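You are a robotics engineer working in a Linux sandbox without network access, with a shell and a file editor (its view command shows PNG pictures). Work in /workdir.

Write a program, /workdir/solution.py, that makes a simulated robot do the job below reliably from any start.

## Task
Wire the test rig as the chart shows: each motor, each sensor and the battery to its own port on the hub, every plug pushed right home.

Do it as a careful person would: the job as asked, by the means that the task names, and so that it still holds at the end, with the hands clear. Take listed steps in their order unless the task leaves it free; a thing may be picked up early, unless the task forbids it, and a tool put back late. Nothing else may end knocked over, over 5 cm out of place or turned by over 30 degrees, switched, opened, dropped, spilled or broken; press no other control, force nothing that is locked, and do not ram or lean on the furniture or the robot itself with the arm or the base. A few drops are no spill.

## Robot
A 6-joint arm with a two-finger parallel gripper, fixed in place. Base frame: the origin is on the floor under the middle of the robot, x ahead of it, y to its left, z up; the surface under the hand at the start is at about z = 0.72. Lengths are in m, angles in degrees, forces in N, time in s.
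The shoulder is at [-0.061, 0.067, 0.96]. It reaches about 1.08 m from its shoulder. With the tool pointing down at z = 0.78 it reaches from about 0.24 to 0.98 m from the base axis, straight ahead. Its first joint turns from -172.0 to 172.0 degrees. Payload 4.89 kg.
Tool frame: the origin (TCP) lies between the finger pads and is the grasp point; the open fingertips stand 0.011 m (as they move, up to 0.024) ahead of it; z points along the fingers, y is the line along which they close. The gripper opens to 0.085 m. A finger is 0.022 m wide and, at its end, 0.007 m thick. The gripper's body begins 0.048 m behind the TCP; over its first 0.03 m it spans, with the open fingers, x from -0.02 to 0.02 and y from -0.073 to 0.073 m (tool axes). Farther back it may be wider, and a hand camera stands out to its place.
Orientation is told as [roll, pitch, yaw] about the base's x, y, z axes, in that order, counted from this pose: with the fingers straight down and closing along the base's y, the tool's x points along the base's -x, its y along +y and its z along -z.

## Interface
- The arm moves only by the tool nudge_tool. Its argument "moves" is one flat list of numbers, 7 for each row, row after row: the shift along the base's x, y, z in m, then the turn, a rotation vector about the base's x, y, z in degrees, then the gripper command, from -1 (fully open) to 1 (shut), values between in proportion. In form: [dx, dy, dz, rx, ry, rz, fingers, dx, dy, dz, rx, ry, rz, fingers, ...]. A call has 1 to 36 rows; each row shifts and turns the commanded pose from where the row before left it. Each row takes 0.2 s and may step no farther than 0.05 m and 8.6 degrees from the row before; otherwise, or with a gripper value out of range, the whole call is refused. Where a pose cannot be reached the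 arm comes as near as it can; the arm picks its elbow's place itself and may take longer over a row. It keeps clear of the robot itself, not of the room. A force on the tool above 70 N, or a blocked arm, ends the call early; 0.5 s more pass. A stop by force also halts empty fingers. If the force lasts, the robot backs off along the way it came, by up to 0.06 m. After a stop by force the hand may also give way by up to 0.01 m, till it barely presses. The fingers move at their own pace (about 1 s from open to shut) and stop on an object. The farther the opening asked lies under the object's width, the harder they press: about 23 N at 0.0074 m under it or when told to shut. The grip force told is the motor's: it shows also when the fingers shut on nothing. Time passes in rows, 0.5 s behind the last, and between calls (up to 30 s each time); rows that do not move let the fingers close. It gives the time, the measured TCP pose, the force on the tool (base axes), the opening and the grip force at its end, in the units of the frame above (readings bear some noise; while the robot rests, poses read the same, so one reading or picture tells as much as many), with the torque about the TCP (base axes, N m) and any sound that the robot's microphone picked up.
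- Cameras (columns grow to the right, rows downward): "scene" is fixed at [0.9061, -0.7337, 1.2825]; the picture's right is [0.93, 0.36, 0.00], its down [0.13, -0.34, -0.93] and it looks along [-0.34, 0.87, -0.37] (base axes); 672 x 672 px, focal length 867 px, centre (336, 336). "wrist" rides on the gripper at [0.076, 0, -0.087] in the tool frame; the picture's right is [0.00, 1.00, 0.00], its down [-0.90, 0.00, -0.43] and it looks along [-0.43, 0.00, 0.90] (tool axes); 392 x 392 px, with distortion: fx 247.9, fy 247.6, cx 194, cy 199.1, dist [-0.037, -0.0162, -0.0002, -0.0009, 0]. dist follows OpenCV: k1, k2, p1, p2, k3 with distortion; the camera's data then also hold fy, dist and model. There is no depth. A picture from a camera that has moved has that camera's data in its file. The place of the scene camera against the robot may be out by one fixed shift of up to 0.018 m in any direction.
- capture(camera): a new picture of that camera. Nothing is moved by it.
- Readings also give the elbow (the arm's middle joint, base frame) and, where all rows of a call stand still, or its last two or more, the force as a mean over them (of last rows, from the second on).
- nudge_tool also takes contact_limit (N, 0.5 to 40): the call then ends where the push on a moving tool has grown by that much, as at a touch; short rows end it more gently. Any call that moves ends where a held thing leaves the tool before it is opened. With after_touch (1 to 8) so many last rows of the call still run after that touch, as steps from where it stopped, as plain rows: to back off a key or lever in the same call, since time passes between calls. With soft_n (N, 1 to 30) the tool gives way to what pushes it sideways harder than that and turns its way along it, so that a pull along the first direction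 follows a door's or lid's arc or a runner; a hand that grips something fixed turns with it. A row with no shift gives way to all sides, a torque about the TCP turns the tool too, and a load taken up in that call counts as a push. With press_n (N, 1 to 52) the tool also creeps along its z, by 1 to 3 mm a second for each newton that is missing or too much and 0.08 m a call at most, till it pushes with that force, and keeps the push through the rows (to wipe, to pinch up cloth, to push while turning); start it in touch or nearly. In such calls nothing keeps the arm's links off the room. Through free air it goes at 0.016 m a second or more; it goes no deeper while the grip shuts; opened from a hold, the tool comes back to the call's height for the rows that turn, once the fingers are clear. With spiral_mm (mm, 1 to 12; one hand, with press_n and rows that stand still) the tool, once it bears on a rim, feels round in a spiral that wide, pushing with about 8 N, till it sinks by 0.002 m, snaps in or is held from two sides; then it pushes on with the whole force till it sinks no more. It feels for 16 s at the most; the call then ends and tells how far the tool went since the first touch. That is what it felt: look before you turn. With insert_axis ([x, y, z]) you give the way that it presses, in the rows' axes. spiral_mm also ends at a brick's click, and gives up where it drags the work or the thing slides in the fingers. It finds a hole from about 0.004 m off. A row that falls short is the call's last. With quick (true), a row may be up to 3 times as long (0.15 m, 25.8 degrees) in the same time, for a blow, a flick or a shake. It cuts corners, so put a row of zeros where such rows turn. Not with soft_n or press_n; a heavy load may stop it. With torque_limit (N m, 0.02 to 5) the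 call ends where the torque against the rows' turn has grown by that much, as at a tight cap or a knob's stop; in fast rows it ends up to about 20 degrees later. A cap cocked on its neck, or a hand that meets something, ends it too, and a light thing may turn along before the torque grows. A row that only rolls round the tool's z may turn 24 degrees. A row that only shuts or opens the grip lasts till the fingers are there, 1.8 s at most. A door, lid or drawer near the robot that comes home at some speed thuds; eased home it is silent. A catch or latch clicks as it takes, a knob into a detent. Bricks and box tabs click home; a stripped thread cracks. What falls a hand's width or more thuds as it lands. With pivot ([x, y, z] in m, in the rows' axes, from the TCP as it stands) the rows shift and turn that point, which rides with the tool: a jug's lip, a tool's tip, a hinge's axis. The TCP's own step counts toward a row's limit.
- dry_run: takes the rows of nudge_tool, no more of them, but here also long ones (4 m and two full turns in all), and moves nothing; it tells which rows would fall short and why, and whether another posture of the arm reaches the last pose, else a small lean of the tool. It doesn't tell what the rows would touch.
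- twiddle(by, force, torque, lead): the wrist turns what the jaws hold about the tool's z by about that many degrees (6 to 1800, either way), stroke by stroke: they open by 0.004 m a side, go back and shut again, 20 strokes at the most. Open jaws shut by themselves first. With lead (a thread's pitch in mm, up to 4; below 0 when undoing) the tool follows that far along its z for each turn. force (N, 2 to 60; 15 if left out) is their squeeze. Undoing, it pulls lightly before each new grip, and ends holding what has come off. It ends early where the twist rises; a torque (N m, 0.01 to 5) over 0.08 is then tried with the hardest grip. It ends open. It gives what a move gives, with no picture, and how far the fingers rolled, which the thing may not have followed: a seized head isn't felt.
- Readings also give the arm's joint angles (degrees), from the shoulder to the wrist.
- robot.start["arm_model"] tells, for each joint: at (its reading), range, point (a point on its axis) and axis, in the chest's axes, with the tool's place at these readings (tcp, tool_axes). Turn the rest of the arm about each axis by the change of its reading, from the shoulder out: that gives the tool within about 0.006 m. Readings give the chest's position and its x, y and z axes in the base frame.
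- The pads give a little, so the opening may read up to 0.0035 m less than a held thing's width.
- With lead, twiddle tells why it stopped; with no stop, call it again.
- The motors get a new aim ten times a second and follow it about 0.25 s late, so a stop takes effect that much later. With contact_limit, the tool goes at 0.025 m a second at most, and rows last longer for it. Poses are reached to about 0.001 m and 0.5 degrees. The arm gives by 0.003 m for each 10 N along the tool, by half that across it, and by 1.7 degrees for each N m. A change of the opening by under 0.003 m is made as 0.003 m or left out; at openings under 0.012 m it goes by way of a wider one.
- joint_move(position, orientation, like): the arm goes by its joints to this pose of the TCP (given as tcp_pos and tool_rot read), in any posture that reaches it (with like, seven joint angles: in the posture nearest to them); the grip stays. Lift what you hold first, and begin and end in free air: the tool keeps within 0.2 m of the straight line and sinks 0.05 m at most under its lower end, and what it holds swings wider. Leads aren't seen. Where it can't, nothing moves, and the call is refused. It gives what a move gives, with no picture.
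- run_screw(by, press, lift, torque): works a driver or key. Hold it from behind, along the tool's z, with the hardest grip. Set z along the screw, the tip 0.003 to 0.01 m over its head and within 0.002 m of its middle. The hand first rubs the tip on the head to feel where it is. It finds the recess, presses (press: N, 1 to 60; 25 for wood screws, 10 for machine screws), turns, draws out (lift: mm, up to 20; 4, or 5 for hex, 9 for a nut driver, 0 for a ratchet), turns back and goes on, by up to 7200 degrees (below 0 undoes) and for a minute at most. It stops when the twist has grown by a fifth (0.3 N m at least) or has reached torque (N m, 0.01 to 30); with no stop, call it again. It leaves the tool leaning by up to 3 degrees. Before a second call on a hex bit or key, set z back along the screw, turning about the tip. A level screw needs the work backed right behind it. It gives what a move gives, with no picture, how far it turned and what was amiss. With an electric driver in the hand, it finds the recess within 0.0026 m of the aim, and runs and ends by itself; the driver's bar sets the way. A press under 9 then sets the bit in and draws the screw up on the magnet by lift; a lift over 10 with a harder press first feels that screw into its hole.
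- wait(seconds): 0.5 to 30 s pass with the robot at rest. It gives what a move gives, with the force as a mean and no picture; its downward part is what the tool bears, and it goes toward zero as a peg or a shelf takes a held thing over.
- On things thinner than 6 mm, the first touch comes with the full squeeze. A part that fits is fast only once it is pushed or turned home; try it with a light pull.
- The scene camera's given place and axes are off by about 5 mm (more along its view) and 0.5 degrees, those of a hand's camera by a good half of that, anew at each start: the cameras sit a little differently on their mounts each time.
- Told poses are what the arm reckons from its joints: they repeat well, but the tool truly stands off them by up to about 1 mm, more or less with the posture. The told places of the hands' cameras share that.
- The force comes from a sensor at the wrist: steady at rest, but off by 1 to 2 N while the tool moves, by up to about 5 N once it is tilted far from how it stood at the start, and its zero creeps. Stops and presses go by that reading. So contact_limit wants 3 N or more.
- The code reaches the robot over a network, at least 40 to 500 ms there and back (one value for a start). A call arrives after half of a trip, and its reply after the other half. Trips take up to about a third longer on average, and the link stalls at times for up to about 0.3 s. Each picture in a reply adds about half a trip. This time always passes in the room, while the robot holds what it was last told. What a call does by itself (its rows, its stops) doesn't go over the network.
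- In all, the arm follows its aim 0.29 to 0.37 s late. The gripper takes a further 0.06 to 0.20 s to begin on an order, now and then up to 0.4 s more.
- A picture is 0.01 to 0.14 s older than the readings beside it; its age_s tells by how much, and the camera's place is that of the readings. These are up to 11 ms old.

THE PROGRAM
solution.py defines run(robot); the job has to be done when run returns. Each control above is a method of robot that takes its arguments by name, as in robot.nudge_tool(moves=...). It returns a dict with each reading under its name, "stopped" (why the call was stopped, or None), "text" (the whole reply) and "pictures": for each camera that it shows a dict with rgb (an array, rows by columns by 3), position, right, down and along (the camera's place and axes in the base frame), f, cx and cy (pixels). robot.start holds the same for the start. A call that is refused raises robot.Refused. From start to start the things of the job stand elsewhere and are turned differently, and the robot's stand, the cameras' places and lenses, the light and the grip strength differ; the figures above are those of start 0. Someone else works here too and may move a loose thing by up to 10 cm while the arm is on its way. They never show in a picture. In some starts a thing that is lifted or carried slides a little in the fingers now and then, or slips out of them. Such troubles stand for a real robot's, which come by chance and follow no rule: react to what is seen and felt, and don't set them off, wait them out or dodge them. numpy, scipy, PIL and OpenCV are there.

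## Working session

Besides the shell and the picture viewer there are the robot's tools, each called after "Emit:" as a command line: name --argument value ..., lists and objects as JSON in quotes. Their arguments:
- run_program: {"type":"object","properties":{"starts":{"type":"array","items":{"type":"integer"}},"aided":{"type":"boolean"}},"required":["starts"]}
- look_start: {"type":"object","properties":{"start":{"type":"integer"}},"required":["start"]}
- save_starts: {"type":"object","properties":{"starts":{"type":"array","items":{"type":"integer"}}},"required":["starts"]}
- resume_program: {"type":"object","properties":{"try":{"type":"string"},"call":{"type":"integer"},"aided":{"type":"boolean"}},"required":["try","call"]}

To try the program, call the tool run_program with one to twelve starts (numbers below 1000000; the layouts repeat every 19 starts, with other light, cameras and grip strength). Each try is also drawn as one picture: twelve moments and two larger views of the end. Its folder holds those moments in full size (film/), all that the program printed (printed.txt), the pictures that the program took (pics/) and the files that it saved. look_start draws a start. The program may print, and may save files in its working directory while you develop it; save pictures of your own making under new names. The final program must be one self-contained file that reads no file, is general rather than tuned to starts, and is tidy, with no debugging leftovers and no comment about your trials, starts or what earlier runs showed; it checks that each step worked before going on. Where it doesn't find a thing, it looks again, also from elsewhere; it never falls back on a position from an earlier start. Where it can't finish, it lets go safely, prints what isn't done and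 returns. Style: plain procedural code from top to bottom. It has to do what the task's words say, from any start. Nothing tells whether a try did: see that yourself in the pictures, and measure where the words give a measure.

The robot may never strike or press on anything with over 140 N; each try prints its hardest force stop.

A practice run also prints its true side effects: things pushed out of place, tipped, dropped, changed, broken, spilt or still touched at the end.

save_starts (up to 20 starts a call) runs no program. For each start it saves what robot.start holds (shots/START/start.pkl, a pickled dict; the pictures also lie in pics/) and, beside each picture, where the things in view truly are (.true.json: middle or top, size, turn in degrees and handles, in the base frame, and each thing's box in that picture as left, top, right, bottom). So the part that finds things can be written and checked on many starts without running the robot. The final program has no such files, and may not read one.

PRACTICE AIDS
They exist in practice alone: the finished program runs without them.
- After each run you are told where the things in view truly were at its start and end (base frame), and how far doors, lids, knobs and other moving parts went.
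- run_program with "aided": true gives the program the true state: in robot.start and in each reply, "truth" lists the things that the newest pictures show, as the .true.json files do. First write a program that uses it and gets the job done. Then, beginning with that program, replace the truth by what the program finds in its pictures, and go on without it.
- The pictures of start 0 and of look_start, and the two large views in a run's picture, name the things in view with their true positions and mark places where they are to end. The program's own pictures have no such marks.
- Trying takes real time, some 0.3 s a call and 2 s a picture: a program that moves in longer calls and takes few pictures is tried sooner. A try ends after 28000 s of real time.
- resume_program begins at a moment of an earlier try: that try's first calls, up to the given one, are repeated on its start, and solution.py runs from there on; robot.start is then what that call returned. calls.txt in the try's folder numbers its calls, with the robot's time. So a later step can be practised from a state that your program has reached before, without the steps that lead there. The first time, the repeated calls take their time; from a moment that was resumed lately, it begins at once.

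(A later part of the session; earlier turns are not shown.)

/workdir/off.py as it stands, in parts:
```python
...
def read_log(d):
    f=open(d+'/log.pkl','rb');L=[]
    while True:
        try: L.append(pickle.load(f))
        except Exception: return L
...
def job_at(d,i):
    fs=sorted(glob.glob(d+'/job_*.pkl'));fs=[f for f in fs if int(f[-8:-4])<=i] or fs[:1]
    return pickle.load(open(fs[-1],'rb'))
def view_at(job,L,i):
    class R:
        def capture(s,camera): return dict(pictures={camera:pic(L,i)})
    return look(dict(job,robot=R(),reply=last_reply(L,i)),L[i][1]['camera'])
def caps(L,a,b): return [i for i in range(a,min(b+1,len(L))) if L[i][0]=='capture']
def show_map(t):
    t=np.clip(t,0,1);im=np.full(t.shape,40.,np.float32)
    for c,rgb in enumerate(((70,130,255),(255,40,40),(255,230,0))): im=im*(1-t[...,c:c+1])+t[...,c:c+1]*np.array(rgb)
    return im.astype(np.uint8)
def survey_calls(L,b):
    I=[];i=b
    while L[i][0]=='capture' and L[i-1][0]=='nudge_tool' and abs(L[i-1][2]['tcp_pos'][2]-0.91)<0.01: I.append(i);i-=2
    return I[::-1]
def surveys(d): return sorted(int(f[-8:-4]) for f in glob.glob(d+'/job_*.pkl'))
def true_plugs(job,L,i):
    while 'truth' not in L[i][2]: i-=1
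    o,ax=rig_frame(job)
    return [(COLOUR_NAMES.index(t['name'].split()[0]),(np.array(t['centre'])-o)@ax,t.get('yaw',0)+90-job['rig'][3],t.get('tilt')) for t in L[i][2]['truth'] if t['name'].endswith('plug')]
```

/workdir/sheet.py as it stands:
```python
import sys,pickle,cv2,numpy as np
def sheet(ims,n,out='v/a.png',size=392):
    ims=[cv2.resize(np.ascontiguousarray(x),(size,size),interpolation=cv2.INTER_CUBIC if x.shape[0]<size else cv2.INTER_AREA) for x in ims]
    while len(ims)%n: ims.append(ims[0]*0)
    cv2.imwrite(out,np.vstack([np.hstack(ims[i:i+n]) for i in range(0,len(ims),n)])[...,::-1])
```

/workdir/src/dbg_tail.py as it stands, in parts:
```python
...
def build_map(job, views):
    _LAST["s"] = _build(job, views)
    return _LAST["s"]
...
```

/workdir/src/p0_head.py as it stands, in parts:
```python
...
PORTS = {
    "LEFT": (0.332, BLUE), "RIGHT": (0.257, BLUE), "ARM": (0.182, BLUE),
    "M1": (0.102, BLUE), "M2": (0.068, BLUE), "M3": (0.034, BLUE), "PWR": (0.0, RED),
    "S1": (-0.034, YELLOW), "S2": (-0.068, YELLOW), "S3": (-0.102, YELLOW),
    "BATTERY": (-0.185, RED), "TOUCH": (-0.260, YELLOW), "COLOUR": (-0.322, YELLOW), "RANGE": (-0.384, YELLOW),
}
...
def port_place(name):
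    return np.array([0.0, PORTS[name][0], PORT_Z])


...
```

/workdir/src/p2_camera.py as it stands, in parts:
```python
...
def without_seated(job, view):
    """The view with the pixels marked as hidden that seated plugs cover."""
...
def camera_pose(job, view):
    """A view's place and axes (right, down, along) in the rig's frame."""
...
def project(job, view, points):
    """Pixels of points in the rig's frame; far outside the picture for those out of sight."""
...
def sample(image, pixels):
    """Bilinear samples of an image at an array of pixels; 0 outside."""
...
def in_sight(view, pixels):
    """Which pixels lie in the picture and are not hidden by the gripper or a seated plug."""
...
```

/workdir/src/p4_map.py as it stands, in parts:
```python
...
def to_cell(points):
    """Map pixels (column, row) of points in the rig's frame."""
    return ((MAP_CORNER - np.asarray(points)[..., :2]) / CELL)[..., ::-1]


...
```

View /workdir/v/a.png

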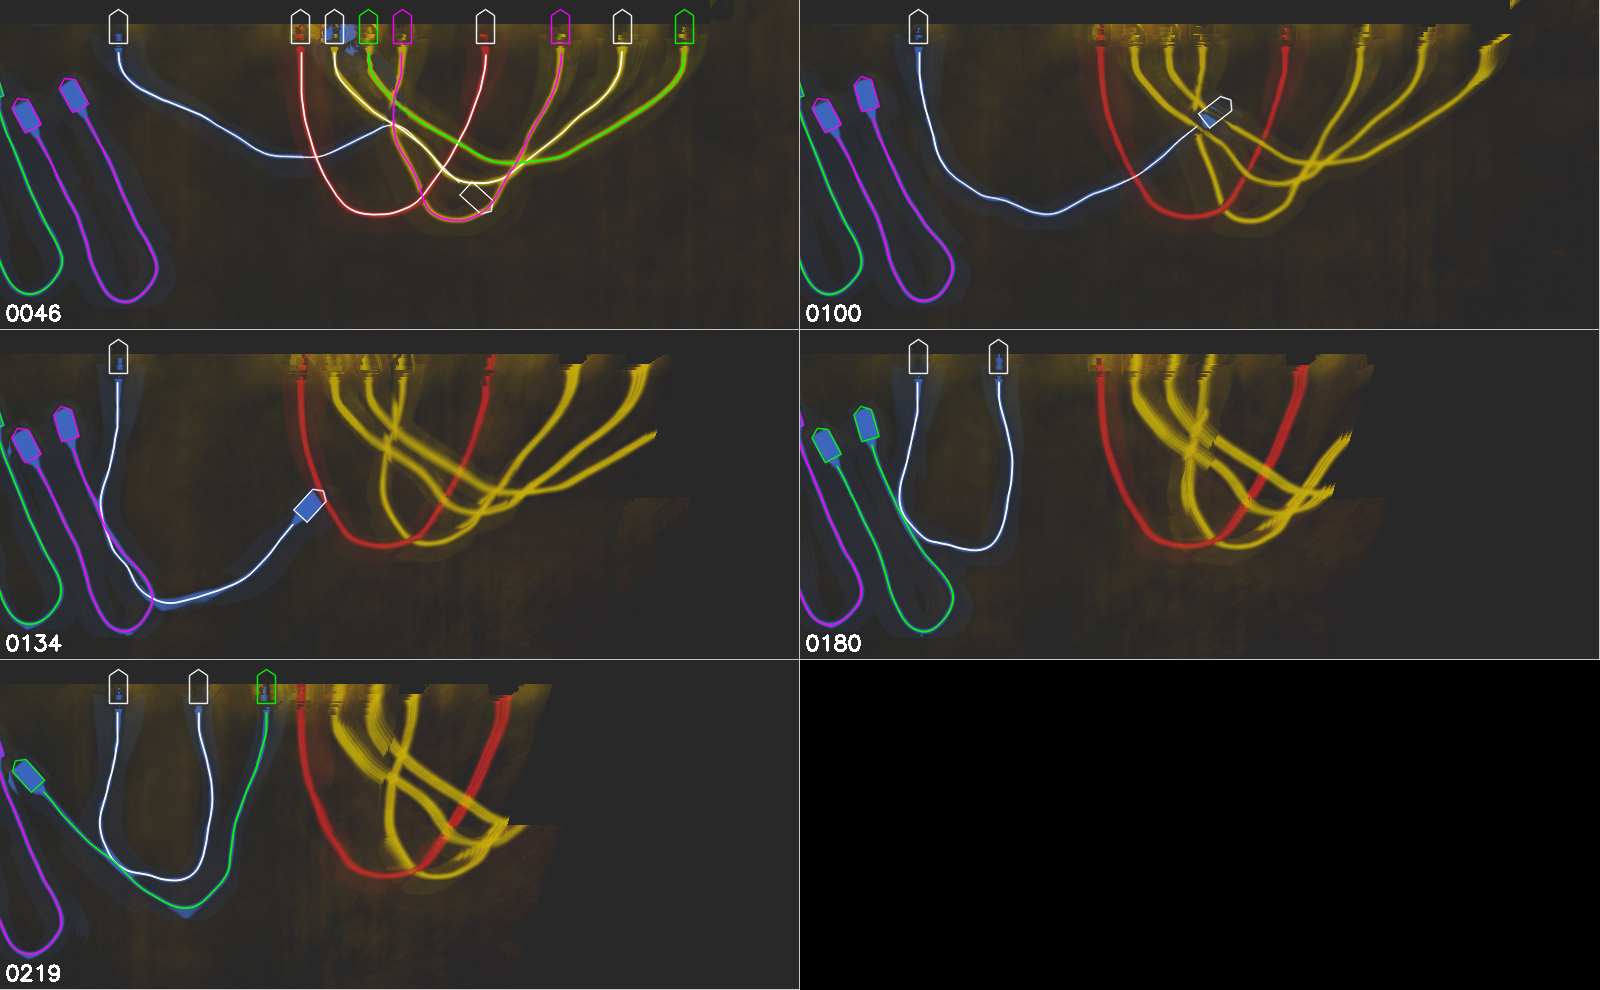

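```bash
cd /workdir; cat off.py; cat fin.py; cat brief.py; ls runs/012_start1 | grep -v -e job_ -e map_; ls runs/012_start1/film runs/012_start1/pics | head -30; du -sh runs; df -h /workdir | tail -1
```

```text
import pickle,time,glob,sys,os
for f in sorted(glob.glob('/workdir/src/p[0-9]*.py')): exec(compile(open(f).read(),f,'exec'))
np.set_printoptions(precision=4,suppress=True,linewidth=200)
cv2.setNumThreads(1)
from sheet import sheet
def note(*a): print(*a)
COLOUR_NAMES=("blue","red","yellow")
def load_old(d):
    L=pickle.load(open(d+'/log.pkl','rb'));rig,mount=pickle.load(open(d+'/cal.pkl','rb'))
    job=dict(rig=rig,mount=mount,seated=[],plugs={},odds={},tries={});V=[];w=0.085
    for n,k,r in L:
        if 'gripper_width' in r: w=r['gripper_width']
        if n=='capture' and k['camera']=='wrist': V.append((r['pictures']['wrist'],w))
    return job,V,L
def read_log(d):
    f=open(d+'/log.pkl','rb');L=[]
    while True:
        try: L.append(pickle.load(f))
        except Exception: return L
def pic(L,i):
    c,p=list(L[i][2]['pictures'].items())[0]
    return dict(p,rgb=cv2.imdecode(p['rgb'],1))
def last_reply(L,i):
    while 'tcp_pos' not in L[i][2]: i-=1
    return L[i][2]
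def job_at(d,i):
    fs=sorted(glob.glob(d+'/job_*.pkl'));fs=[f for f in fs if int(f[-8:-4])<=i] or fs[:1]
    return pickle.load(open(fs[-1],'rb'))
def view_at(job,L,i):
    class R:
        def capture(s,camera): return dict(pictures={camera:pic(L,i)})
    return look(dict(job,robot=R(),reply=last_reply(L,i)),L[i][1]['camera'])
def caps(L,a,b): return [i for i in range(a,min(b+1,len(L))) if L[i][0]=='capture']
def show_map(t):
    t=np.clip(t,0,1);im=np.full(t.shape,40.,np.float32)
    for c,rgb in enumerate(((70,130,255),(255,40,40),(255,230,0))): im=im*(1-t[...,c:c+1])+t[...,c:c+1]*np.array(rgb)
    return im.astype(np.uint8)
def survey_calls(L,b):
    I=[];i=b
    while L[i][0]=='capture' and L[i-1][0]=='nudge_tool' and abs(L[i-1][2]['tcp_pos'][2]-0.91)<0.01: I.append(i);i-=2
    return I[::-1]
def surveys(d): return sorted(int(f[-8:-4]) for f in glob.glob(d+'/job_*.pkl'))
def true_plugs(job,L,i):
    while 'truth' not in L[i][2]: i-=1
    o,ax=rig_frame(job)
    return [(COLOUR_NAMES.index(t['name'].split()[0]),(np.array(t['centre'])-o)@ax,t.get('yaw',0)+90-job['rig'][3],t.get('tilt')) for t in L[i][2]['truth'] if t['name'].endswith('plug')]
exec(open('off.py').read())
CH={('LEFT','M2'),('M3','RIGHT'),('ARM','M1'),('BATTERY','PWR'),('S3','TOUCH'),('COLOUR','S1'),('RANGE','S2')}
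for d in sys.argv[1:]:
    L=read_log(d);job=job_at(d,len(L));pairs=set();worst=0
    for i in range(len(L)-1,len(L)-22,-1):
        if 'truth' not in L[i][2]: continue
        T=true_plugs(job,L,i);N=[min(PORTS,key=lambda n:abs(PORTS[n][0]-p[1])) for c,p,_,_ in T]
        names=[t['name'] for t in L[i][2]['truth'] if t['name'].endswith(('plug','lead'))];k=0
        for j,n in enumerate(names):
            if n.endswith('plug'):
                if j>=1 and names[j-1].endswith('plug') and names[j-2].endswith('lead'): pairs.add(tuple(sorted(N[k-1:k+1])))
                k+=1
        e=np.array([(p-seated_pose(n)[:3])*1e3-[2*(c==0),0,0] for (c,p,_,_),n in zip(T,N)])
        if len(e): worst=max(worst,np.abs(e-np.median(e,0)).max())
    print(d[5:],len(pairs),'wrong',pairs-CH,'unseen',CH-pairs,'worst %.1f'%worst)
import sys,re,os
f=sys.argv[1];a=int(sys.argv[2]) if len(sys.argv)>2 else 0;b=int(sys.argv[3]) if len(sys.argv)>3 else 1e9
lines=[];out=''
for l in open(f+'/notes.txt'):
    m=re.match(r'\[(\d+)\] +(.*)',l)
    if not m or not a<=int(m[1])<=b: continue
    t=re.sub(r'\s+',' ',m[2]).replace('[ ','[').replace(' ]',']')
    t=re.sub(r'np.float\d+\((.*?)\)',r'\1',t)
    if t.startswith('survey'):
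        lines.append(out);t=re.sub(r' cpu.*','',t[7:])
        def low(m):
            v=[x for x in m[1].split(', ') if x and float(x)<3.3];return '['+' '.join(v)+']' if v else ''
        t=re.sub(r' m60| m(?= |$)','',re.sub(r'\[(.*?)\]',low,t));out=m[1]+' '+t
    elif t.startswith('t='): out+=' | '+t.split()[1]
    elif t.startswith('pose'):
        v=[float(x) for x in re.search(r'\[(.*)\]',t)[1].split()];out+=' (%s)%s'%(' '.join('%.0f'%x for x in (v if v[4] or v[5] else v[:2]+v[3:4])),t.split(']')[1].replace(' a-2 h-2','').replace(' L0',''))
    elif t.startswith('opening'): out+=' w'+t.split()[1]
    elif t.startswith('offset'): out+=' o'+t.split()[1] if abs(float(t.split()[1]))>1.0 else ''
    elif t.startswith('push'): out+=(' OK' if abs(float(t.split()[2]))<1.2 else ' OK'+t.split()[2]) if 'snap' in t else ' x'+t.split()[2]
    elif t.startswith('press'): out+=' P'+(t[5:] if 'False' in t or float(t.split()[-1])>1.0 else '')
    elif t.startswith('[('): pass
    elif t.startswith('put'): out+=' put'+t[8:] if 'True' in t else ' '+t
    else: out+=' '+t[:60]
lines.append(out)
if os.environ.get('ALL'): print('\n'.join(lines))
else:
    o=''
    for l in lines:
        m=re.fullmatch(r'\d+ (\d|10|12|14) s\d+[ BRY]*(m[3-5]\d[ BRY]*)* \| ([\w>-]+) \(\S+ \S+ \S+\) c\d+( a\S+ h\S+)?( L\S+)? w(17\.\d|18\.[0-3])( shed)?( o-?1\.\d)? (OK|put \[.*\])',l)
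        o+=' '+m[3] if m else '\n'+l+'\n'
    print(re.sub(r'\n+','\n',o).strip())
calls.txt
film
film.png
log.pkl
notes.txt
pics
printed.txt
solution.py
runs/012_start1/film:
00_0s.png
01_50s.png
02_112s.png
03_183s.png
04_296s.png
05_425s.png
06_673s.png
07_880s.png
08_1085s.png
09_1339s.png
10_1568s.png
11_1906s.png

runs/012_start1/pics:
000_scene.json
000_scene.png
000_wrist.json
000_wrist.png
003_wrist.json
003_wrist.png
006_wrist.json
006_wrist.png
009_wrist.json
009_wrist.png
011_wrist.json
011_wrist.png
014_wrist.json
014_wrist.png
016_wrist.json
4.6G	runs
/dev/vda        252G  6.8G   75G   9% /
```

```bash
cd /workdir; cat > raw.py <<'E'
exec(open('off.py').read())
out=[]
for d in sys.argv[1:]:
    L=read_log(d);S=surveys(d);row=[]
    mid=[s for s in S if sum(PORTS[n][1]==YELLOW for n in job_at(d,s)['seated'])==4]
    for s in ([mid[-1]] if mid else [S[0]])+[S[-1]]:
        job=job_at(d,s);V=[without_seated(job,view_at(job,L,i)) for i in survey_calls(L,s)]
        im=show_map(build_map(job,V)['above'])[25:325,600:1080].copy()
        for n in PORTS: cv2.putText(im,n[:3],(int(to_cell(port_place(n))[0])-612,12),0,0.4,(255,255,255),1)
        cv2.putText(im,d[5:]+' %d'%s,(5,292),0,0.6,(255,255,255),1);im[-1]=200;im[:,-1]=200;row.append(im)
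    out.append(np.hstack(row))
if len(out)%2: out.append(out[0]*0)
cv2.imwrite('v/a.png',np.vstack([np.hstack(out[i:i+2]) for i in range(0,len(out),2)])[...,::-1])
E
python3 raw.py runs/012_start*; python3 fin.py runs/012_start1 runs/013_start0
```

```text
012_start1 5 wrong set() unseen {('COLOUR', 'S1'), ('RANGE', 'S2')} worst 0.0
013_start0 5 wrong set() unseen {('COLOUR', 'S1'), ('RANGE', 'S2')} worst 0.6
```

View /workdir/v/a.png

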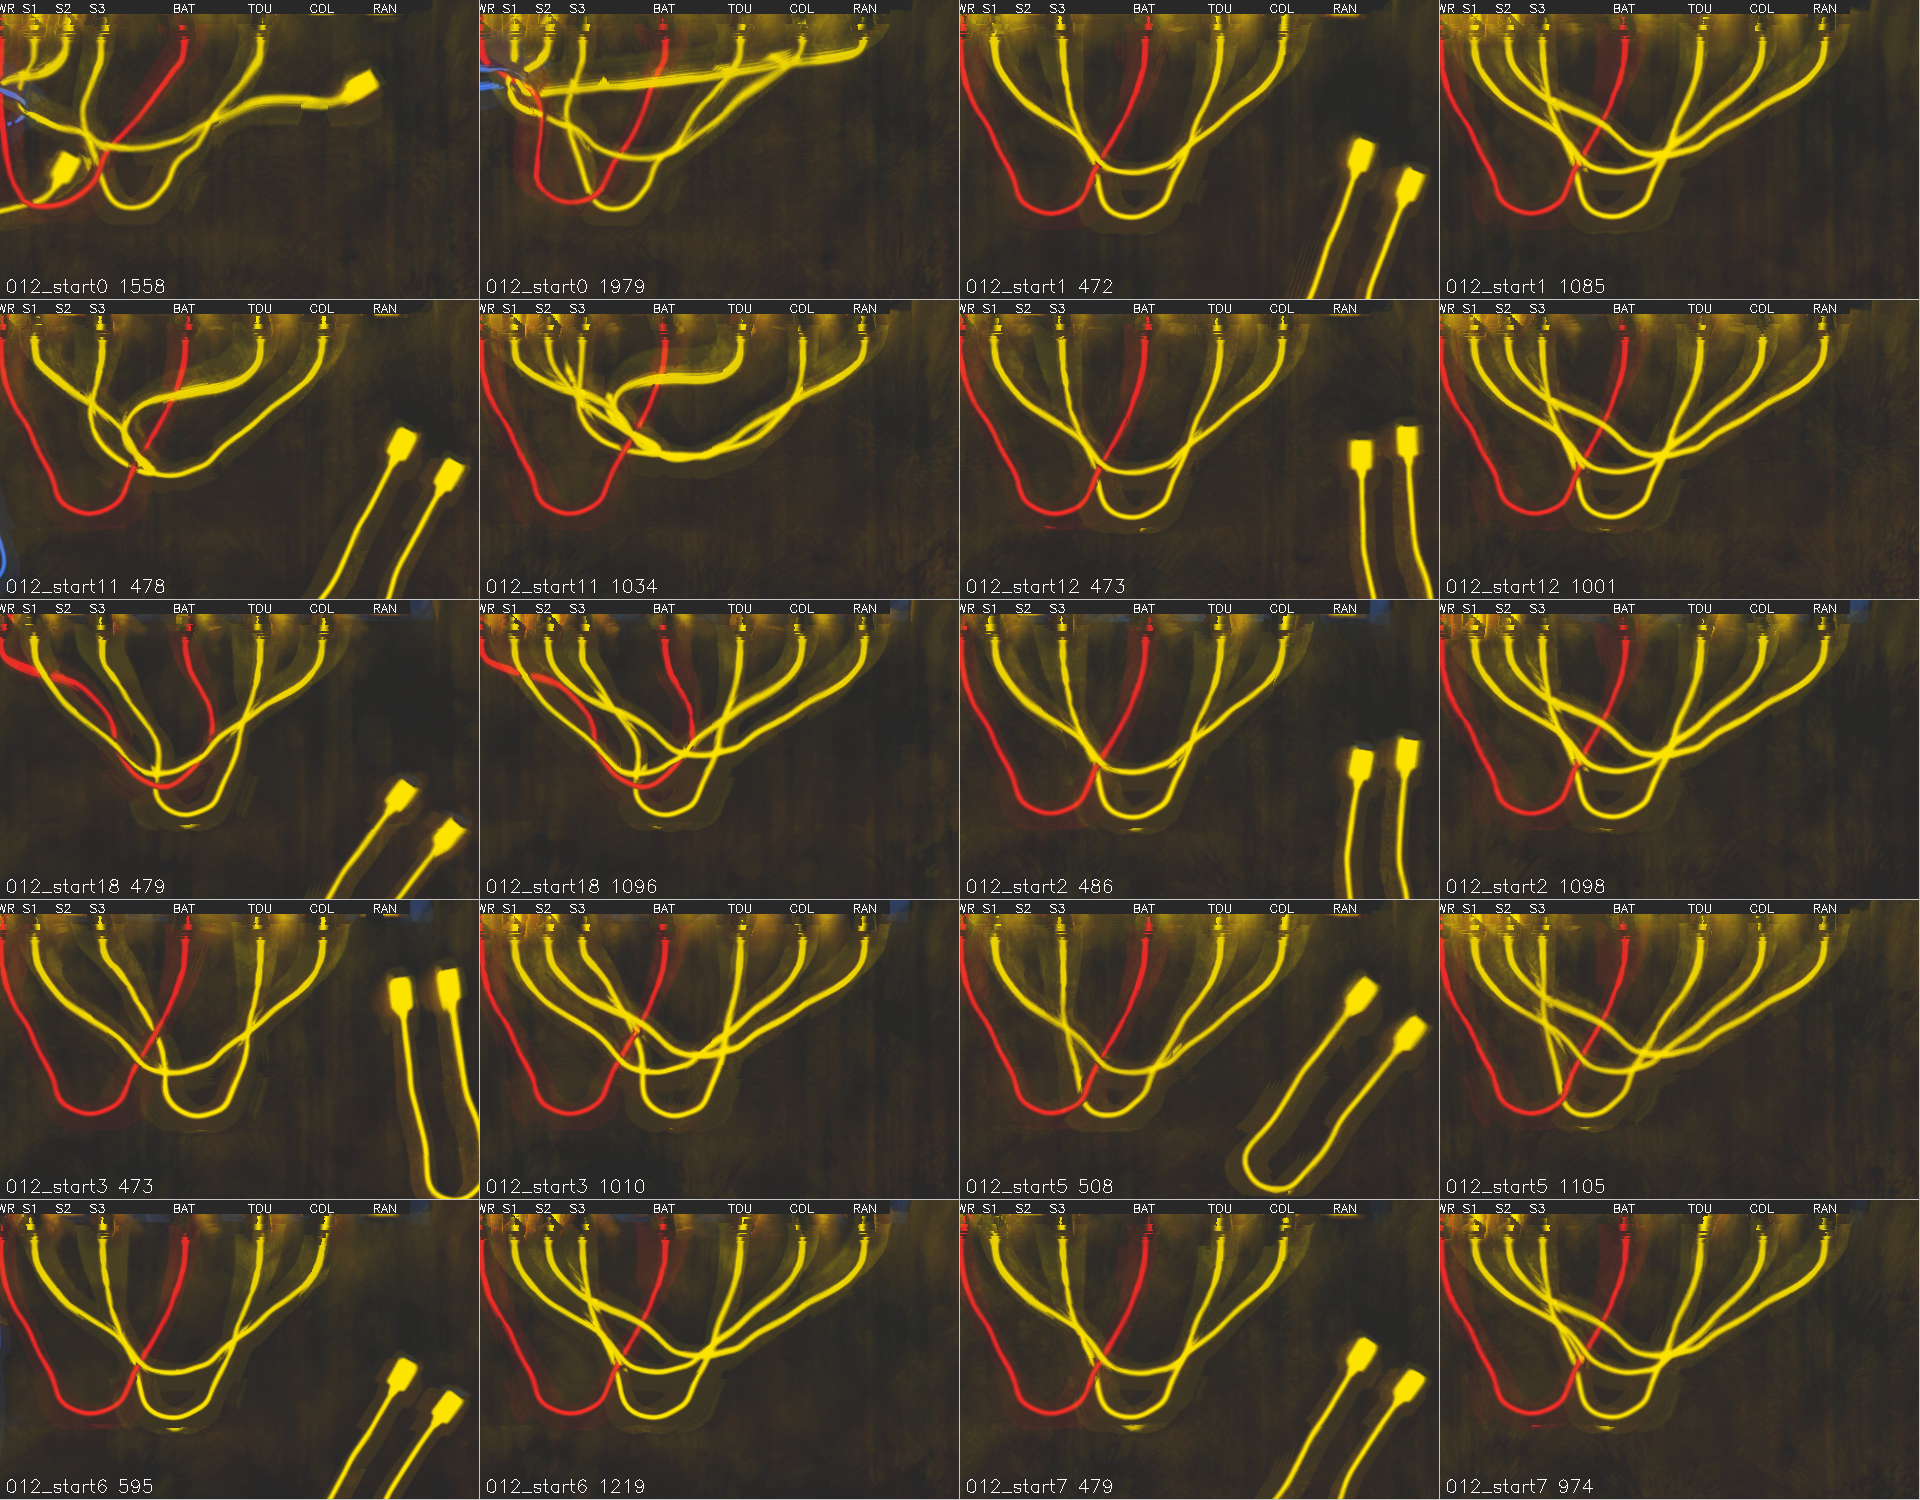

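```bash
cd /workdir; cat > u1.py <<'E'
exec(open('off.py').read())
first=True
for d in sorted(glob.glob('runs/0[01]*_start*')):
    if not os.path.exists(d+'/log.pkl') or not glob.glob(d+'/job_*.pkl'): continue
    L=read_log(d);job=job_at(d,len(L));ev=[]
    if 'rig' not in job: continue
    last=None
    for i,(n,k,r) in enumerate(L):
        if 'truth' not in r: continue
        if first: print(r['truth'][1]);first=False
        T=[(c,(p*1e3).round(),t) for c,p,y,t in true_plugs(job,L,i) if t and t>60]
        key=[(c,round(t/90)) for c,p,t in T]
        if key!=last and T: ev.append((i,[(c,p.tolist(),t) for c,p,t in T]))
        last=key
    if ev: print(d,ev[:5], len(ev))
E
python3 u1.py 2>&1 | cut -c1-500
```

```text
{'name': 'blue plug', 'centre': [0.284, 0.605, 0.727], 'size': [0.018, 0.015, 0.05], 'yaw': -24.0, 'tilt': 90, 'foot_top_z': [0.72, 0.735]}
runs/008_start0 [(0, [(0, [-85.0, 356.0, 6.0], 90), (0, [-66.0, 310.0, 6.0], 90), (0, [-67.0, 218.0, 6.0], 90), (0, [-62.0, 168.0, 6.0], 90), (0, [-118.0, 109.0, 6.0], 90), (0, [-120.0, 60.0, 6.0], 90), (1, [-23.0, 58.0, 6.0], 90), (1, [-45.0, 13.0, 6.0], 90), (2, [-115.0, -26.0, 6.0], 90), (2, [-126.0, -74.0, 6.0], 90)]), (944, [(0, [-12.0, 331.0, 31.0], 90), (0, [-12.0, 68.0, 31.0], 90), (0, [-11.0, 181.0, 31.0], 90), (0, [-12.0, 102.0, 31.0], 90), (0, [-12.0, 256.0, 31.0], 90), (0, [-27.0, -5
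runs/008_start12 [(0, [(0, [-88.0, 354.0, 6.0], 90), (0, [-78.0, 305.0, 6.0], 90), (0, [-117.0, 220.0, 7.0], 90), (0, [-141.0, 177.0, 6.0], 90), (0, [-117.0, 130.0, 6.0], 90), (0, [-115.0, 80.0, 6.0], 90), (1, [-118.0, 34.0, 6.0], 90), (1, [-112.0, -16.0, 6.0], 90), (2, [-107.0, -94.0, 6.0], 90), (2, [-88.0, -140.0, 6.0], 90)])] 1
runs/008_start15 [(0, [(0, [-94.0, 310.0, 6.0], 90), (0, [-84.0, 261.0, 6.0], 90), (0, [-72.0, 208.0, 6.0], 90), (0, [-72.0, 158.0, 6.0], 90), (0, [-62.0, 103.0, 6.0], 90), (0, [-55.0, 55.0, 6.0], 90), (1, [-52.0, -2.0, 6.0], 90), (1, [-60.0, -51.0, 6.0], 90), (2, [-26.0, -98.0, 6.0], 90), (2, [-25.0, -148.0, 6.0], 90)])] 1
runs/008_start2 [(0, [(0, [-27.0, 353.0, 6.0], 90), (0, [-51.0, 309.0, 6.0], 90), (0, [-175.0, 137.0, 6.0], 90), (0, [-189.0, 89.0, 6.0], 90), (0, [-98.0, 95.0, 6.0], 90), (0, [-114.0, 47.0, 6.0], 90), (1, [-40.0, 13.0, 6.0], 90), (1, [-42.0, -38.0, 6.0], 90), (2, [-95.0, -100.0, 6.0], 90), (2, [-97.0, -153.0, 6.0], 90)])] 1
runs/009_start0 [(0, [(0, [-85.0, 356.0, 6.0], 90), (0, [-66.0, 309.0, 6.0], 90), (0, [-67.0, 218.0, 6.0], 90), (0, [-62.0, 168.0, 6.0], 90), (0, [-118.0, 109.0, 6.0], 90), (0, [-120.0, 60.0, 6.0], 90), (1, [-23.0, 58.0, 6.0], 90), (1, [-45.0, 13.0, 6.0], 90), (2, [-115.0, -26.0, 6.0], 90), (2, [-126.0, -74.0, 6.0], 90)])] 1
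runs/009_start12 [(0, [(0, [-88.0, 354.0, 6.0], 90), (0, [-78.0, 305.0, 6.0], 90), (0, [-117.0, 220.0, 7.0], 90), (0, [-141.0, 177.0, 6.0], 90), (0, [-117.0, 130.0, 6.0], 90), (0, [-115.0, 80.0, 6.0], 90), (1, [-118.0, 34.0, 6.0], 90), (1, [-112.0, -16.0, 6.0], 90), (2, [-107.0, -94.0, 6.0], 90), (2, [-88.0, -140.0, 6.0], 90)])] 1
runs/009_start15 [(0, [(0, [-94.0, 310.0, 6.0], 90), (0, [-84.0, 261.0, 6.0], 90), (0, [-72.0, 208.0, 6.0], 90), (0, [-72.0, 158.0, 6.0], 90), (0, [-62.0, 103.0, 6.0], 90), (0, [-55.0, 55.0, 6.0], 90), (1, [-52.0, -2.0, 6.0], 90), (1, [-60.0, -51.0, 6.0], 90), (2, [-26.0, -98.0, 6.0], 90), (2, [-25.0, -148.0, 6.0], 90)])] 1
runs/009_start2 [(0, [(0, [-27.0, 353.0, 6.0], 90), (0, [-51.0, 309.0, 6.0], 90), (0, [-175.0, 137.0, 6.0], 90), (0, [-189.0, 89.0, 6.0], 90), (0, [-98.0, 95.0, 6.0], 90), (0, [-114.0, 47.0, 6.0], 90), (1, [-40.0, 13.0, 6.0], 90), (1, [-42.0, -38.0, 6.0], 90), (2, [-95.0, -100.0, 6.0], 90), (2, [-97.0, -153.0, 6.0], 90)])] 1
runs/010_start0 [(0, [(0, [-85.0, 356.0, 6.0], 90), (0, [-66.0, 310.0, 6.0], 90), (0, [-67.0, 218.0, 6.0], 90), (0, [-62.0, 168.0, 6.0], 90), (0, [-118.0, 110.0, 6.0], 90), (0, [-120.0, 60.0, 6.0], 90), (1, [-23.0, 58.0, 6.0], 90), (1, [-45.0, 13.0, 6.0], 90), (2, [-115.0, -26.0, 6.0], 90), (2, [-126.0, -74.0, 6.0], 90)])] 1
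runs/010_start1 [(0, [(0, [-170.0, 301.0, 8.0], 90), (0, [-176.0, 251.0, 7.0], 90), (0, [-26.0, 237.0, 7.0], 90), (0, [-51.0, 194.0, 7.0], 90), (0, [-87.0, 130.0, 7.0], 90), (0, [-90.0, 80.0, 7.0], 90), (1, [-140.0, 16.0, 7.0], 90), (1, [-118.0, -29.0, 7.0], 90), (2, [-95.0, -92.0, 7.0], 90), (2, [-74.0, -136.0, 7.0], 90)])] 1
runs/010_start15 [(0, [(0, [-94.0, 310.0, 6.0], 90), (0, [-84.0, 261.0, 6.0], 90), (0, [-72.0, 208.0, 6.0], 90), (0, [-72.0, 158.0, 6.0], 90), (0, [-62.0, 103.0, 6.0], 90), (0, [-55.0, 55.0, 6.0], 90), (1, [-52.0, -2.0, 6.0], 90), (1, [-60.0, -51.0, 6.0], 90), (2, [-26.0, -98.0, 6.0], 90), (2, [-25.0, -148.0, 6.0], 90)])] 1
runs/010_start3 [(0, [(0, [-121.0, 350.0, 7.0], 90), (0, [-108.0, 302.0, 7.0], 90), (0, [-27.0, 254.0, 7.0], 90), (0, [-43.0, 207.0, 7.0], 90), (0, [-101.0, 110.0, 7.0], 90), (0, [-92.0, 60.0, 7.0], 90), (1, [-82.0, -15.0, 7.0], 90), (1, [-90.0, -64.0, 7.0], 90), (2, [-25.0, -70.0, 7.0], 90), (2, [-30.0, -121.0, 7.0], 90)]), (914, [(0, [-11.0, 332.0, 32.0], 90), (0, [-12.0, 67.0, 32.0], 90), (0, [-11.0, 257.0, 32.0], 90), (0, [-12.0, 33.0, 32.0], 90), (0, [-101.0, 110.0, 7.0], 90), (0, [-92.0, 6
runs/010_start4 [(0, [(0, [-178.0, 317.0, 7.0], 90), (0, [-166.0, 268.0, 7.0], 90), (0, [-57.0, 226.0, 7.0], 90), (0, [-30.0, 184.0, 7.0], 90), (0, [-95.0, 138.0, 7.0], 90), (0, [-94.0, 88.0, 7.0], 90), (1, [-37.0, 12.0, 7.0], 90), (1, [-25.0, -38.0, 7.0], 90), (2, [-125.0, -87.0, 8.0], 89), (2, [-96.0, -128.0, 7.0], 90)])] 1
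runs/010_start5 [(0, [(0, [-72.0, 328.0, 6.0], 90), (0, [-74.0, 278.0, 6.0], 90), (0, [-127.0, 228.0, 6.0], 90), (0, [-127.0, 177.0, 6.0], 90), (0, [-57.0, 177.0, 6.0], 90), (0, [-35.0, 132.0, 6.0], 90), (1, [-59.0, 38.0, 6.0], 90), (1, [-79.0, -7.0, 6.0], 90), (2, [-96.0, -88.0, 6.0], 90), (2, [-76.0, -133.0, 6.0], 90)]), (805, [(0, [-13.0, 332.0, 31.0], 90), (0, [-12.0, 69.0, 31.0], 90), (0, [-12.0, 35.0, 31.0], 91), (0, [-13.0, 257.0, 31.0], 90), (0, [-12.0, 182.0, 31.0], 91), (0, [-12.0, 103
runs/010_start6 [(0, [(0, [-86.0, 309.0, 7.0], 90), (0, [-110.0, 266.0, 7.0], 90), (0, [-94.0, 205.0, 7.0], 90), (0, [-117.0, 161.0, 7.0], 90), (0, [-131.0, 108.0, 7.0], 90), (0, [-127.0, 56.0, 8.0], 89), (1, [-50.0, 97.0, 7.0], 90), (1, [-34.0, 49.0, 7.0], 90), (2, [-126.0, -111.0, 7.0], 90), (2, [-127.0, -161.0, 7.0], 90)])] 1
runs/010_start7 [(0, [(0, [-64.0, 378.0, 6.0], 90), (0, [-66.0, 327.0, 6.0], 90), (0, [-30.0, 285.0, 6.0], 90), (0, [-33.0, 236.0, 6.0], 90), (0, [-86.0, 100.0, 6.0], 90), (0, [-84.0, 49.0, 6.0], 90), (1, [-39.0, 5.0, 6.0], 90), (1, [-46.0, -45.0, 6.0], 90), (2, [-128.0, -97.0, 6.0], 90), (2, [-116.0, -145.0, 6.0], 90)])] 1
runs/011_start10 [(0, [(0, [-82.0, 361.0, 6.0], 90), (0, [-86.0, 311.0, 6.0], 90), (0, [-124.0, 216.0, 6.0], 90), (0, [-127.0, 167.0, 7.0], 91), (0, [-44.0, 195.0, 6.0], 90), (0, [-55.0, 147.0, 6.0], 90), (1, [-85.0, 2.0, 6.0], 90), (1, [-81.0, -48.0, 6.0], 90), (2, [-35.0, -123.0, 6.0], 90), (2, [-34.0, -173.0, 6.0], 90)])] 1
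runs/011_start11 [(0, [(0, [-105.0, 360.0, 7.0], 90), (0, [-80.0, 317.0, 7.0], 90), (0, [-127.0, 241.0, 7.0], 90), (0, [-115.0, 193.0, 7.0], 90), (0, [-84.0, 93.0, 7.0], 90), (0, [-73.0, 44.0, 7.0], 90), (1, [-130.0, -3.0, 7.0], 90), (1, [-123.0, -52.0, 7.0], 90), (2, [-144.0, -112.0, 7.0], 90), (2, [-116.0, -157.0, 8.0], 89)])] 1
runs/011_start13 [(0, [(0, [-103.0, 309.0, 6.0], 90), (0, [-100.0, 260.0, 6.0], 90), (0, [-144.0, 205.0, 7.0], 90), (0, [-133.0, 173.0, 6.0], 90), (0, [-44.0, 190.0, 6.0], 90), (0, [-42.0, 139.0, 6.0], 90), (1, [-109.0, 13.0, 6.0], 90), (1, [-109.0, -37.0, 6.0], 90), (2, [-121.0, -78.0, 6.0], 90), (2, [-116.0, -128.0, 6.0], 90)])] 1
runs/011_start14 [(0, [(0, [-34.0, 344.0, 6.0], 90), (0, [-35.0, 294.0, 6.0], 90), (0, [-56.0, 222.0, 6.0], 90), (0, [-73.0, 175.0, 6.0], 90), (0, [-114.0, 115.0, 6.0], 90), (0, [-95.0, 69.0, 6.0], 90), (1, [-97.0, -3.0, 6.0], 90), (1, [-94.0, -52.0, 6.0], 90), (2, [-103.0, -105.0, 6.0], 90), (2, [-153.0, -141.0, 6.0], 90)])] 1
runs/011_start15 [(0, [(0, [-94.0, 310.0, 5.0], 90), (0, [-84.0, 261.0, 5.0], 90), (0, [-72.0, 208.0, 5.0], 90), (0, [-72.0, 158.0, 5.0], 90), (0, [-62.0, 103.0, 5.0], 90), (0, [-55.0, 55.0, 5.0], 90), (1, [-52.0, -2.0, 5.0], 90), (1, [-59.0, -51.0, 5.0], 90), (2, [-26.0, -98.0, 5.0], 90), (2, [-25.0, -148.0, 5.0], 90)])] 1
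runs/011_start16 [(0, [(0, [-168.0, 302.0, 6.0], 90), (0, [-185.0, 256.0, 6.0], 90), (0, [-48.0, 205.0, 6.0], 90), (0, [-78.0, 164.0, 6.0], 90), (0, [-95.0, 94.0, 6.0], 90), (0, [-122.0, 52.0, 6.0], 90), (1, [-107.0, -1.0, 6.0], 90), (1, [-88.0, -48.0, 6.0], 90), (2, [-69.0, -104.0, 6.0], 90), (2, [-54.0, -152.0, 6.0], 90)])] 1
runs/011_start17 [(0, [(0, [-111.0, 318.0, 5.0], 90), (0, [-138.0, 276.0, 5.0], 90), (0, [-144.0, 197.0, 5.0], 90), (0, [-158.0, 149.0, 5.0], 90), (0, [-38.0, 180.0, 5.0], 90), (0, [-57.0, 134.0, 5.0], 90), (1, [-103.0, 15.0, 5.0], 90), (1, [-69.0, -21.0, 5.0], 90), (2, [-89.0, -110.0, 5.0], 90), (2, [-128.0, -143.0, 5.0], 90)])] 1
runs/011_start3 [(0, [(0, [-121.0, 350.0, 7.0], 90), (0, [-108.0, 302.0, 7.0], 90), (0, [-27.0, 254.0, 7.0], 90), (0, [-43.0, 207.0, 7.0], 90), (0, [-101.0, 110.0, 7.0], 90), (0, [-92.0, 60.0, 7.0], 90), (1, [-82.0, -15.0, 7.0], 90), (1, [-90.0, -64.0, 7.0], 90), (2, [-25.0, -70.0, 7.0], 90), (2, [-30.0, -121.0, 7.0], 90)])] 1
runs/011_start4 [(0, [(0, [-178.0, 317.0, 7.0], 90), (0, [-166.0, 268.0, 7.0], 90), (0, [-57.0, 226.0, 7.0], 90), (0, [-30.0, 184.0, 7.0], 90), (0, [-95.0, 138.0, 7.0], 90), (0, [-94.0, 88.0, 7.0], 90), (1, [-37.0, 12.0, 7.0], 90), (1, [-25.0, -38.0, 7.0], 90), (2, [-125.0, -87.0, 8.0], 89), (2, [-96.0, -128.0, 7.0], 90)])] 1
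runs/011_start5 [(0, [(0, [-72.0, 328.0, 6.0], 90), (0, [-74.0, 278.0, 6.0], 90), (0, [-127.0, 228.0, 6.0], 90), (0, [-127.0, 177.0, 6.0], 90), (0, [-57.0, 177.0, 6.0], 90), (0, [-35.0, 132.0, 6.0], 90), (1, [-60.0, 38.0, 6.0], 90), (1, [-79.0, -7.0, 6.0], 90), (2, [-96.0, -88.0, 6.0], 90), (2, [-76.0, -133.0, 6.0], 90)])] 1
runs/011_start8 [(0, [(0, [-68.0, 356.0, 7.0], 90), (0, [-90.0, 311.0, 7.0], 90), (0, [-164.0, 139.0, 7.0], 90), (0, [-170.0, 97.0, 8.0], 87), (0, [-73.0, 135.0, 7.0], 90), (0, [-91.0, 88.0, 7.0], 90), (1, [-71.0, 25.0, 7.0], 90), (1, [-83.0, -24.0, 7.0], 90), (2, [-124.0, -90.0, 7.0], 90), (2, [-139.0, -138.0, 7.0], 90)])] 1
runs/011_start9 [(0, [(0, [-149.0, 309.0, 7.0], 90), (0, [-176.0, 267.0, 8.0], 90), (0, [-74.0, 215.0, 7.0], 90), (0, [-103.0, 175.0, 7.0], 90), (0, [-105.0, 116.0, 7.0], 90), (0, [-122.0, 92.0, 7.0], 90), (1, [-47.0, 19.0, 7.0], 90), (1, [-64.0, -29.0, 7.0], 90), (2, [-139.0, -104.0, 7.0], 90), (2, [-118.0, -150.0, 7.0], 90)])] 1
runs/012_start0 [(0, [(0, [-85.0, 356.0, 6.0], 90), (0, [-66.0, 310.0, 6.0], 90), (0, [-67.0, 218.0, 6.0], 90), (0, [-62.0, 168.0, 6.0], 90), (0, [-118.0, 109.0, 6.0], 90), (0, [-120.0, 60.0, 6.0], 90), (1, [-23.0, 58.0, 6.0], 90), (1, [-45.0, 13.0, 6.0], 90), (2, [-115.0, -26.0, 6.0], 90), (2, [-126.0, -74.0, 6.0], 90)])] 1
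runs/012_start1 [(0, [(0, [-170.0, 301.0, 8.0], 90), (0, [-176.0, 251.0, 7.0], 90), (0, [-26.0, 238.0, 7.0], 90), (0, [-51.0, 195.0, 7.0], 90), (0, [-87.0, 131.0, 7.0], 90), (0, [-90.0, 81.0, 7.0], 90), (1, [-140.0, 17.0, 7.0], 90), (1, [-118.0, -28.0, 7.0], 90), (2, [-95.0, -91.0, 7.0], 90), (2, [-74.0, -135.0, 7.0], 90)])] 1
runs/012_start11 [(0, [(0, [-105.0, 360.0, 7.0], 90), (0, [-80.0, 317.0, 7.0], 90), (0, [-127.0, 241.0, 7.0], 90), (0, [-115.0, 193.0, 7.0], 90), (0, [-84.0, 93.0, 7.0], 90), (0, [-73.0, 44.0, 7.0], 90), (1, [-130.0, -3.0, 7.0], 90), (1, [-123.0, -53.0, 7.0], 90), (2, [-144.0, -112.0, 7.0], 90), (2, [-116.0, -157.0, 8.0], 89)])] 1
runs/012_start12 [(0, [(0, [-88.0, 354.0, 6.0], 90), (0, [-78.0, 305.0, 6.0], 90), (0, [-117.0, 220.0, 7.0], 90), (0, [-141.0, 177.0, 6.0], 90), (0, [-117.0, 130.0, 6.0], 90), (0, [-115.0, 80.0, 6.0], 90), (1, [-118.0, 34.0, 6.0], 90), (1, [-112.0, -16.0, 6.0], 90), (2, [-107.0, -94.0, 6.0], 90), (2, [-88.0, -140.0, 6.0], 90)])] 1
runs/012_start18 [(0, [(0, [-34.0, 340.0, 6.0], 90), (0, [-36.0, 292.0, 6.0], 90), (0, [-39.0, 225.0, 6.0], 90), (0, [-60.0, 179.0, 6.0], 90), (0, [-138.0, 93.0, 6.0], 90), (0, [-132.0, 45.0, 6.0], 90), (1, [-58.0, 132.0, 6.0], 90), (1, [-60.0, 82.0, 6.0], 90), (2, [-113.0, -74.0, 6.0], 90), (2, [-101.0, -122.0, 6.0], 90)])] 1
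runs/012_start2 [(0, [(0, [-27.0, 353.0, 7.0], 90), (0, [-51.0, 309.0, 7.0], 90), (0, [-175.0, 137.0, 7.0], 90), (0, [-189.0, 89.0, 7.0], 90), (0, [-98.0, 95.0, 7.0], 90), (0, [-114.0, 47.0, 7.0], 90), (1, [-40.0, 13.0, 7.0], 90), (1, [-42.0, -38.0, 7.0], 90), (2, [-95.0, -100.0, 7.0], 90), (2, [-97.0, -153.0, 7.0], 90)])] 1
runs/012_start3 [(0, [(0, [-121.0, 350.0, 7.0], 90), (0, [-108.0, 301.0, 7.0], 90), (0, [-27.0, 254.0, 7.0], 90), (0, [-43.0, 207.0, 7.0], 90), (0, [-101.0, 110.0, 7.0], 90), (0, [-92.0, 60.0, 7.0], 90), (1, [-82.0, -15.0, 7.0], 90), (1, [-90.0, -64.0, 7.0], 90), (2, [-25.0, -71.0, 7.0], 90), (2, [-30.0, -121.0, 7.0], 90)])] 1
runs/012_start5 [(0, [(0, [-72.0, 328.0, 6.0], 90), (0, [-74.0, 278.0, 6.0], 90), (0, [-127.0, 228.0, 6.0], 90), (0, [-127.0, 177.0, 6.0], 90), (0, [-57.0, 177.0, 6.0], 90), (0, [-35.0, 132.0, 6.0], 90), (1, [-59.0, 38.0, 6.0], 90), (1, [-79.0, -7.0, 6.0], 90), (2, [-96.0, -88.0, 6.0], 90), (2, [-76.0, -133.0, 6.0], 90)])] 1
runs/012_start6 [(0, [(0, [-86.0, 309.0, 7.0], 90), (0, [-110.0, 266.0, 7.0], 90), (0, [-94.0, 206.0, 7.0], 90), (0, [-118.0, 161.0, 7.0], 90), (0, [-131.0, 108.0, 7.0], 90), (0, [-127.0, 56.0, 8.0], 89), (1, [-50.0, 97.0, 7.0], 90), (1, [-34.0, 49.0, 7.0], 90), (2, [-126.0, -111.0, 7.0], 90), (2, [-127.0, -161.0, 7.0], 90)])] 1
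runs/012_start7 [(0, [(0, [-64.0, 378.0, 6.0], 90), (0, [-67.0, 327.0, 6.0], 90), (0, [-30.0, 285.0, 6.0], 90), (0, [-33.0, 236.0, 6.0], 90), (0, [-86.0, 100.0, 6.0], 90), (0, [-84.0, 49.0, 6.0], 90), (1, [-40.0, 5.0, 6.0], 90), (1, [-47.0, -45.0, 6.0], 90), (2, [-129.0, -97.0, 6.0], 90), (2, [-116.0, -145.0, 6.0], 90)])] 1
runs/013_start0 [(0, [(0, [-85.0, 356.0, 6.0], 90), (0, [-67.0, 310.0, 6.0], 90), (0, [-99.0, 274.0, 6.0], 90), (0, [-78.0, 227.0, 6.0], 90), (0, [-12.0, 181.0, 31.0], 90), (0, [-19.0, -38.0, 7.0], 87), (1, [-14.0, -1.0, 31.0], 90), (1, [-14.0, -186.0, 31.0], 90), (2, [-14.0, -103.0, 31.0], 90), (2, [-14.0, -261.0, 31.0], 90)])] 1
```

```bash
cd /workdir; cat > u2.py <<'E'
exec(open('off.py').read())
d='runs/012_start3';L=read_log(d);job=job_at(d,0);out=[]
def crop(i,p,h=32):
    v=view_at(job,L,i);u=project(job,v,np.array([p[:3]]))[0].round().astype(int)
    im=cv2.copyMakeBorder(v['rgb'],h,h,h,h,0)[u[1]:u[1]+2*h,u[0]:u[0]+2*h]
    return cv2.resize(im[::-1,::-1],(320,320),interpolation=cv2.INTER_CUBIC)
C=caps(L,0,45)
for n in ('M2','PWR','S2','TOUCH'):
    p=port_place(n);best=[]
    for i in C:
        v=view_at(job,L,i);ray=p-camera_pose(job,v)[0]
        if in_sight(v,project(job,v,p[None]+[[0,0,0.01],[0,0,-0.01]])).all(): best.append((ray[0]/np.linalg.norm(ray)**3,i))
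    out.append(crop(max(best)[1],p,22))
import re
seen=set()
for l in open(d+'/notes.txt'):
    m=re.match(r'\[(\d+)\] +pose \[(.*?)\]',l)
    if m and len(out)<12:
        p=np.array([float(x) for x in m[2].split()]);p[:3]/=1e3
        v=view_at(job,L,int(m[1]));c=sample(v['tint'],project(job,v,p[None,:3]))[0].argmax()
        if c not in seen:
            seen.add(c);out+= [crop(int(m[1])-k,p,45) for k in (0,4)]
while len(out)%5: out.append(out[0]*0)
cv2.imwrite('v/a.png',np.vstack([np.hstack(out[i:i+5]) for i in range(0,len(out),5)])[...,::-1])
E
python3 u2.py
```

```text
(no output)
```

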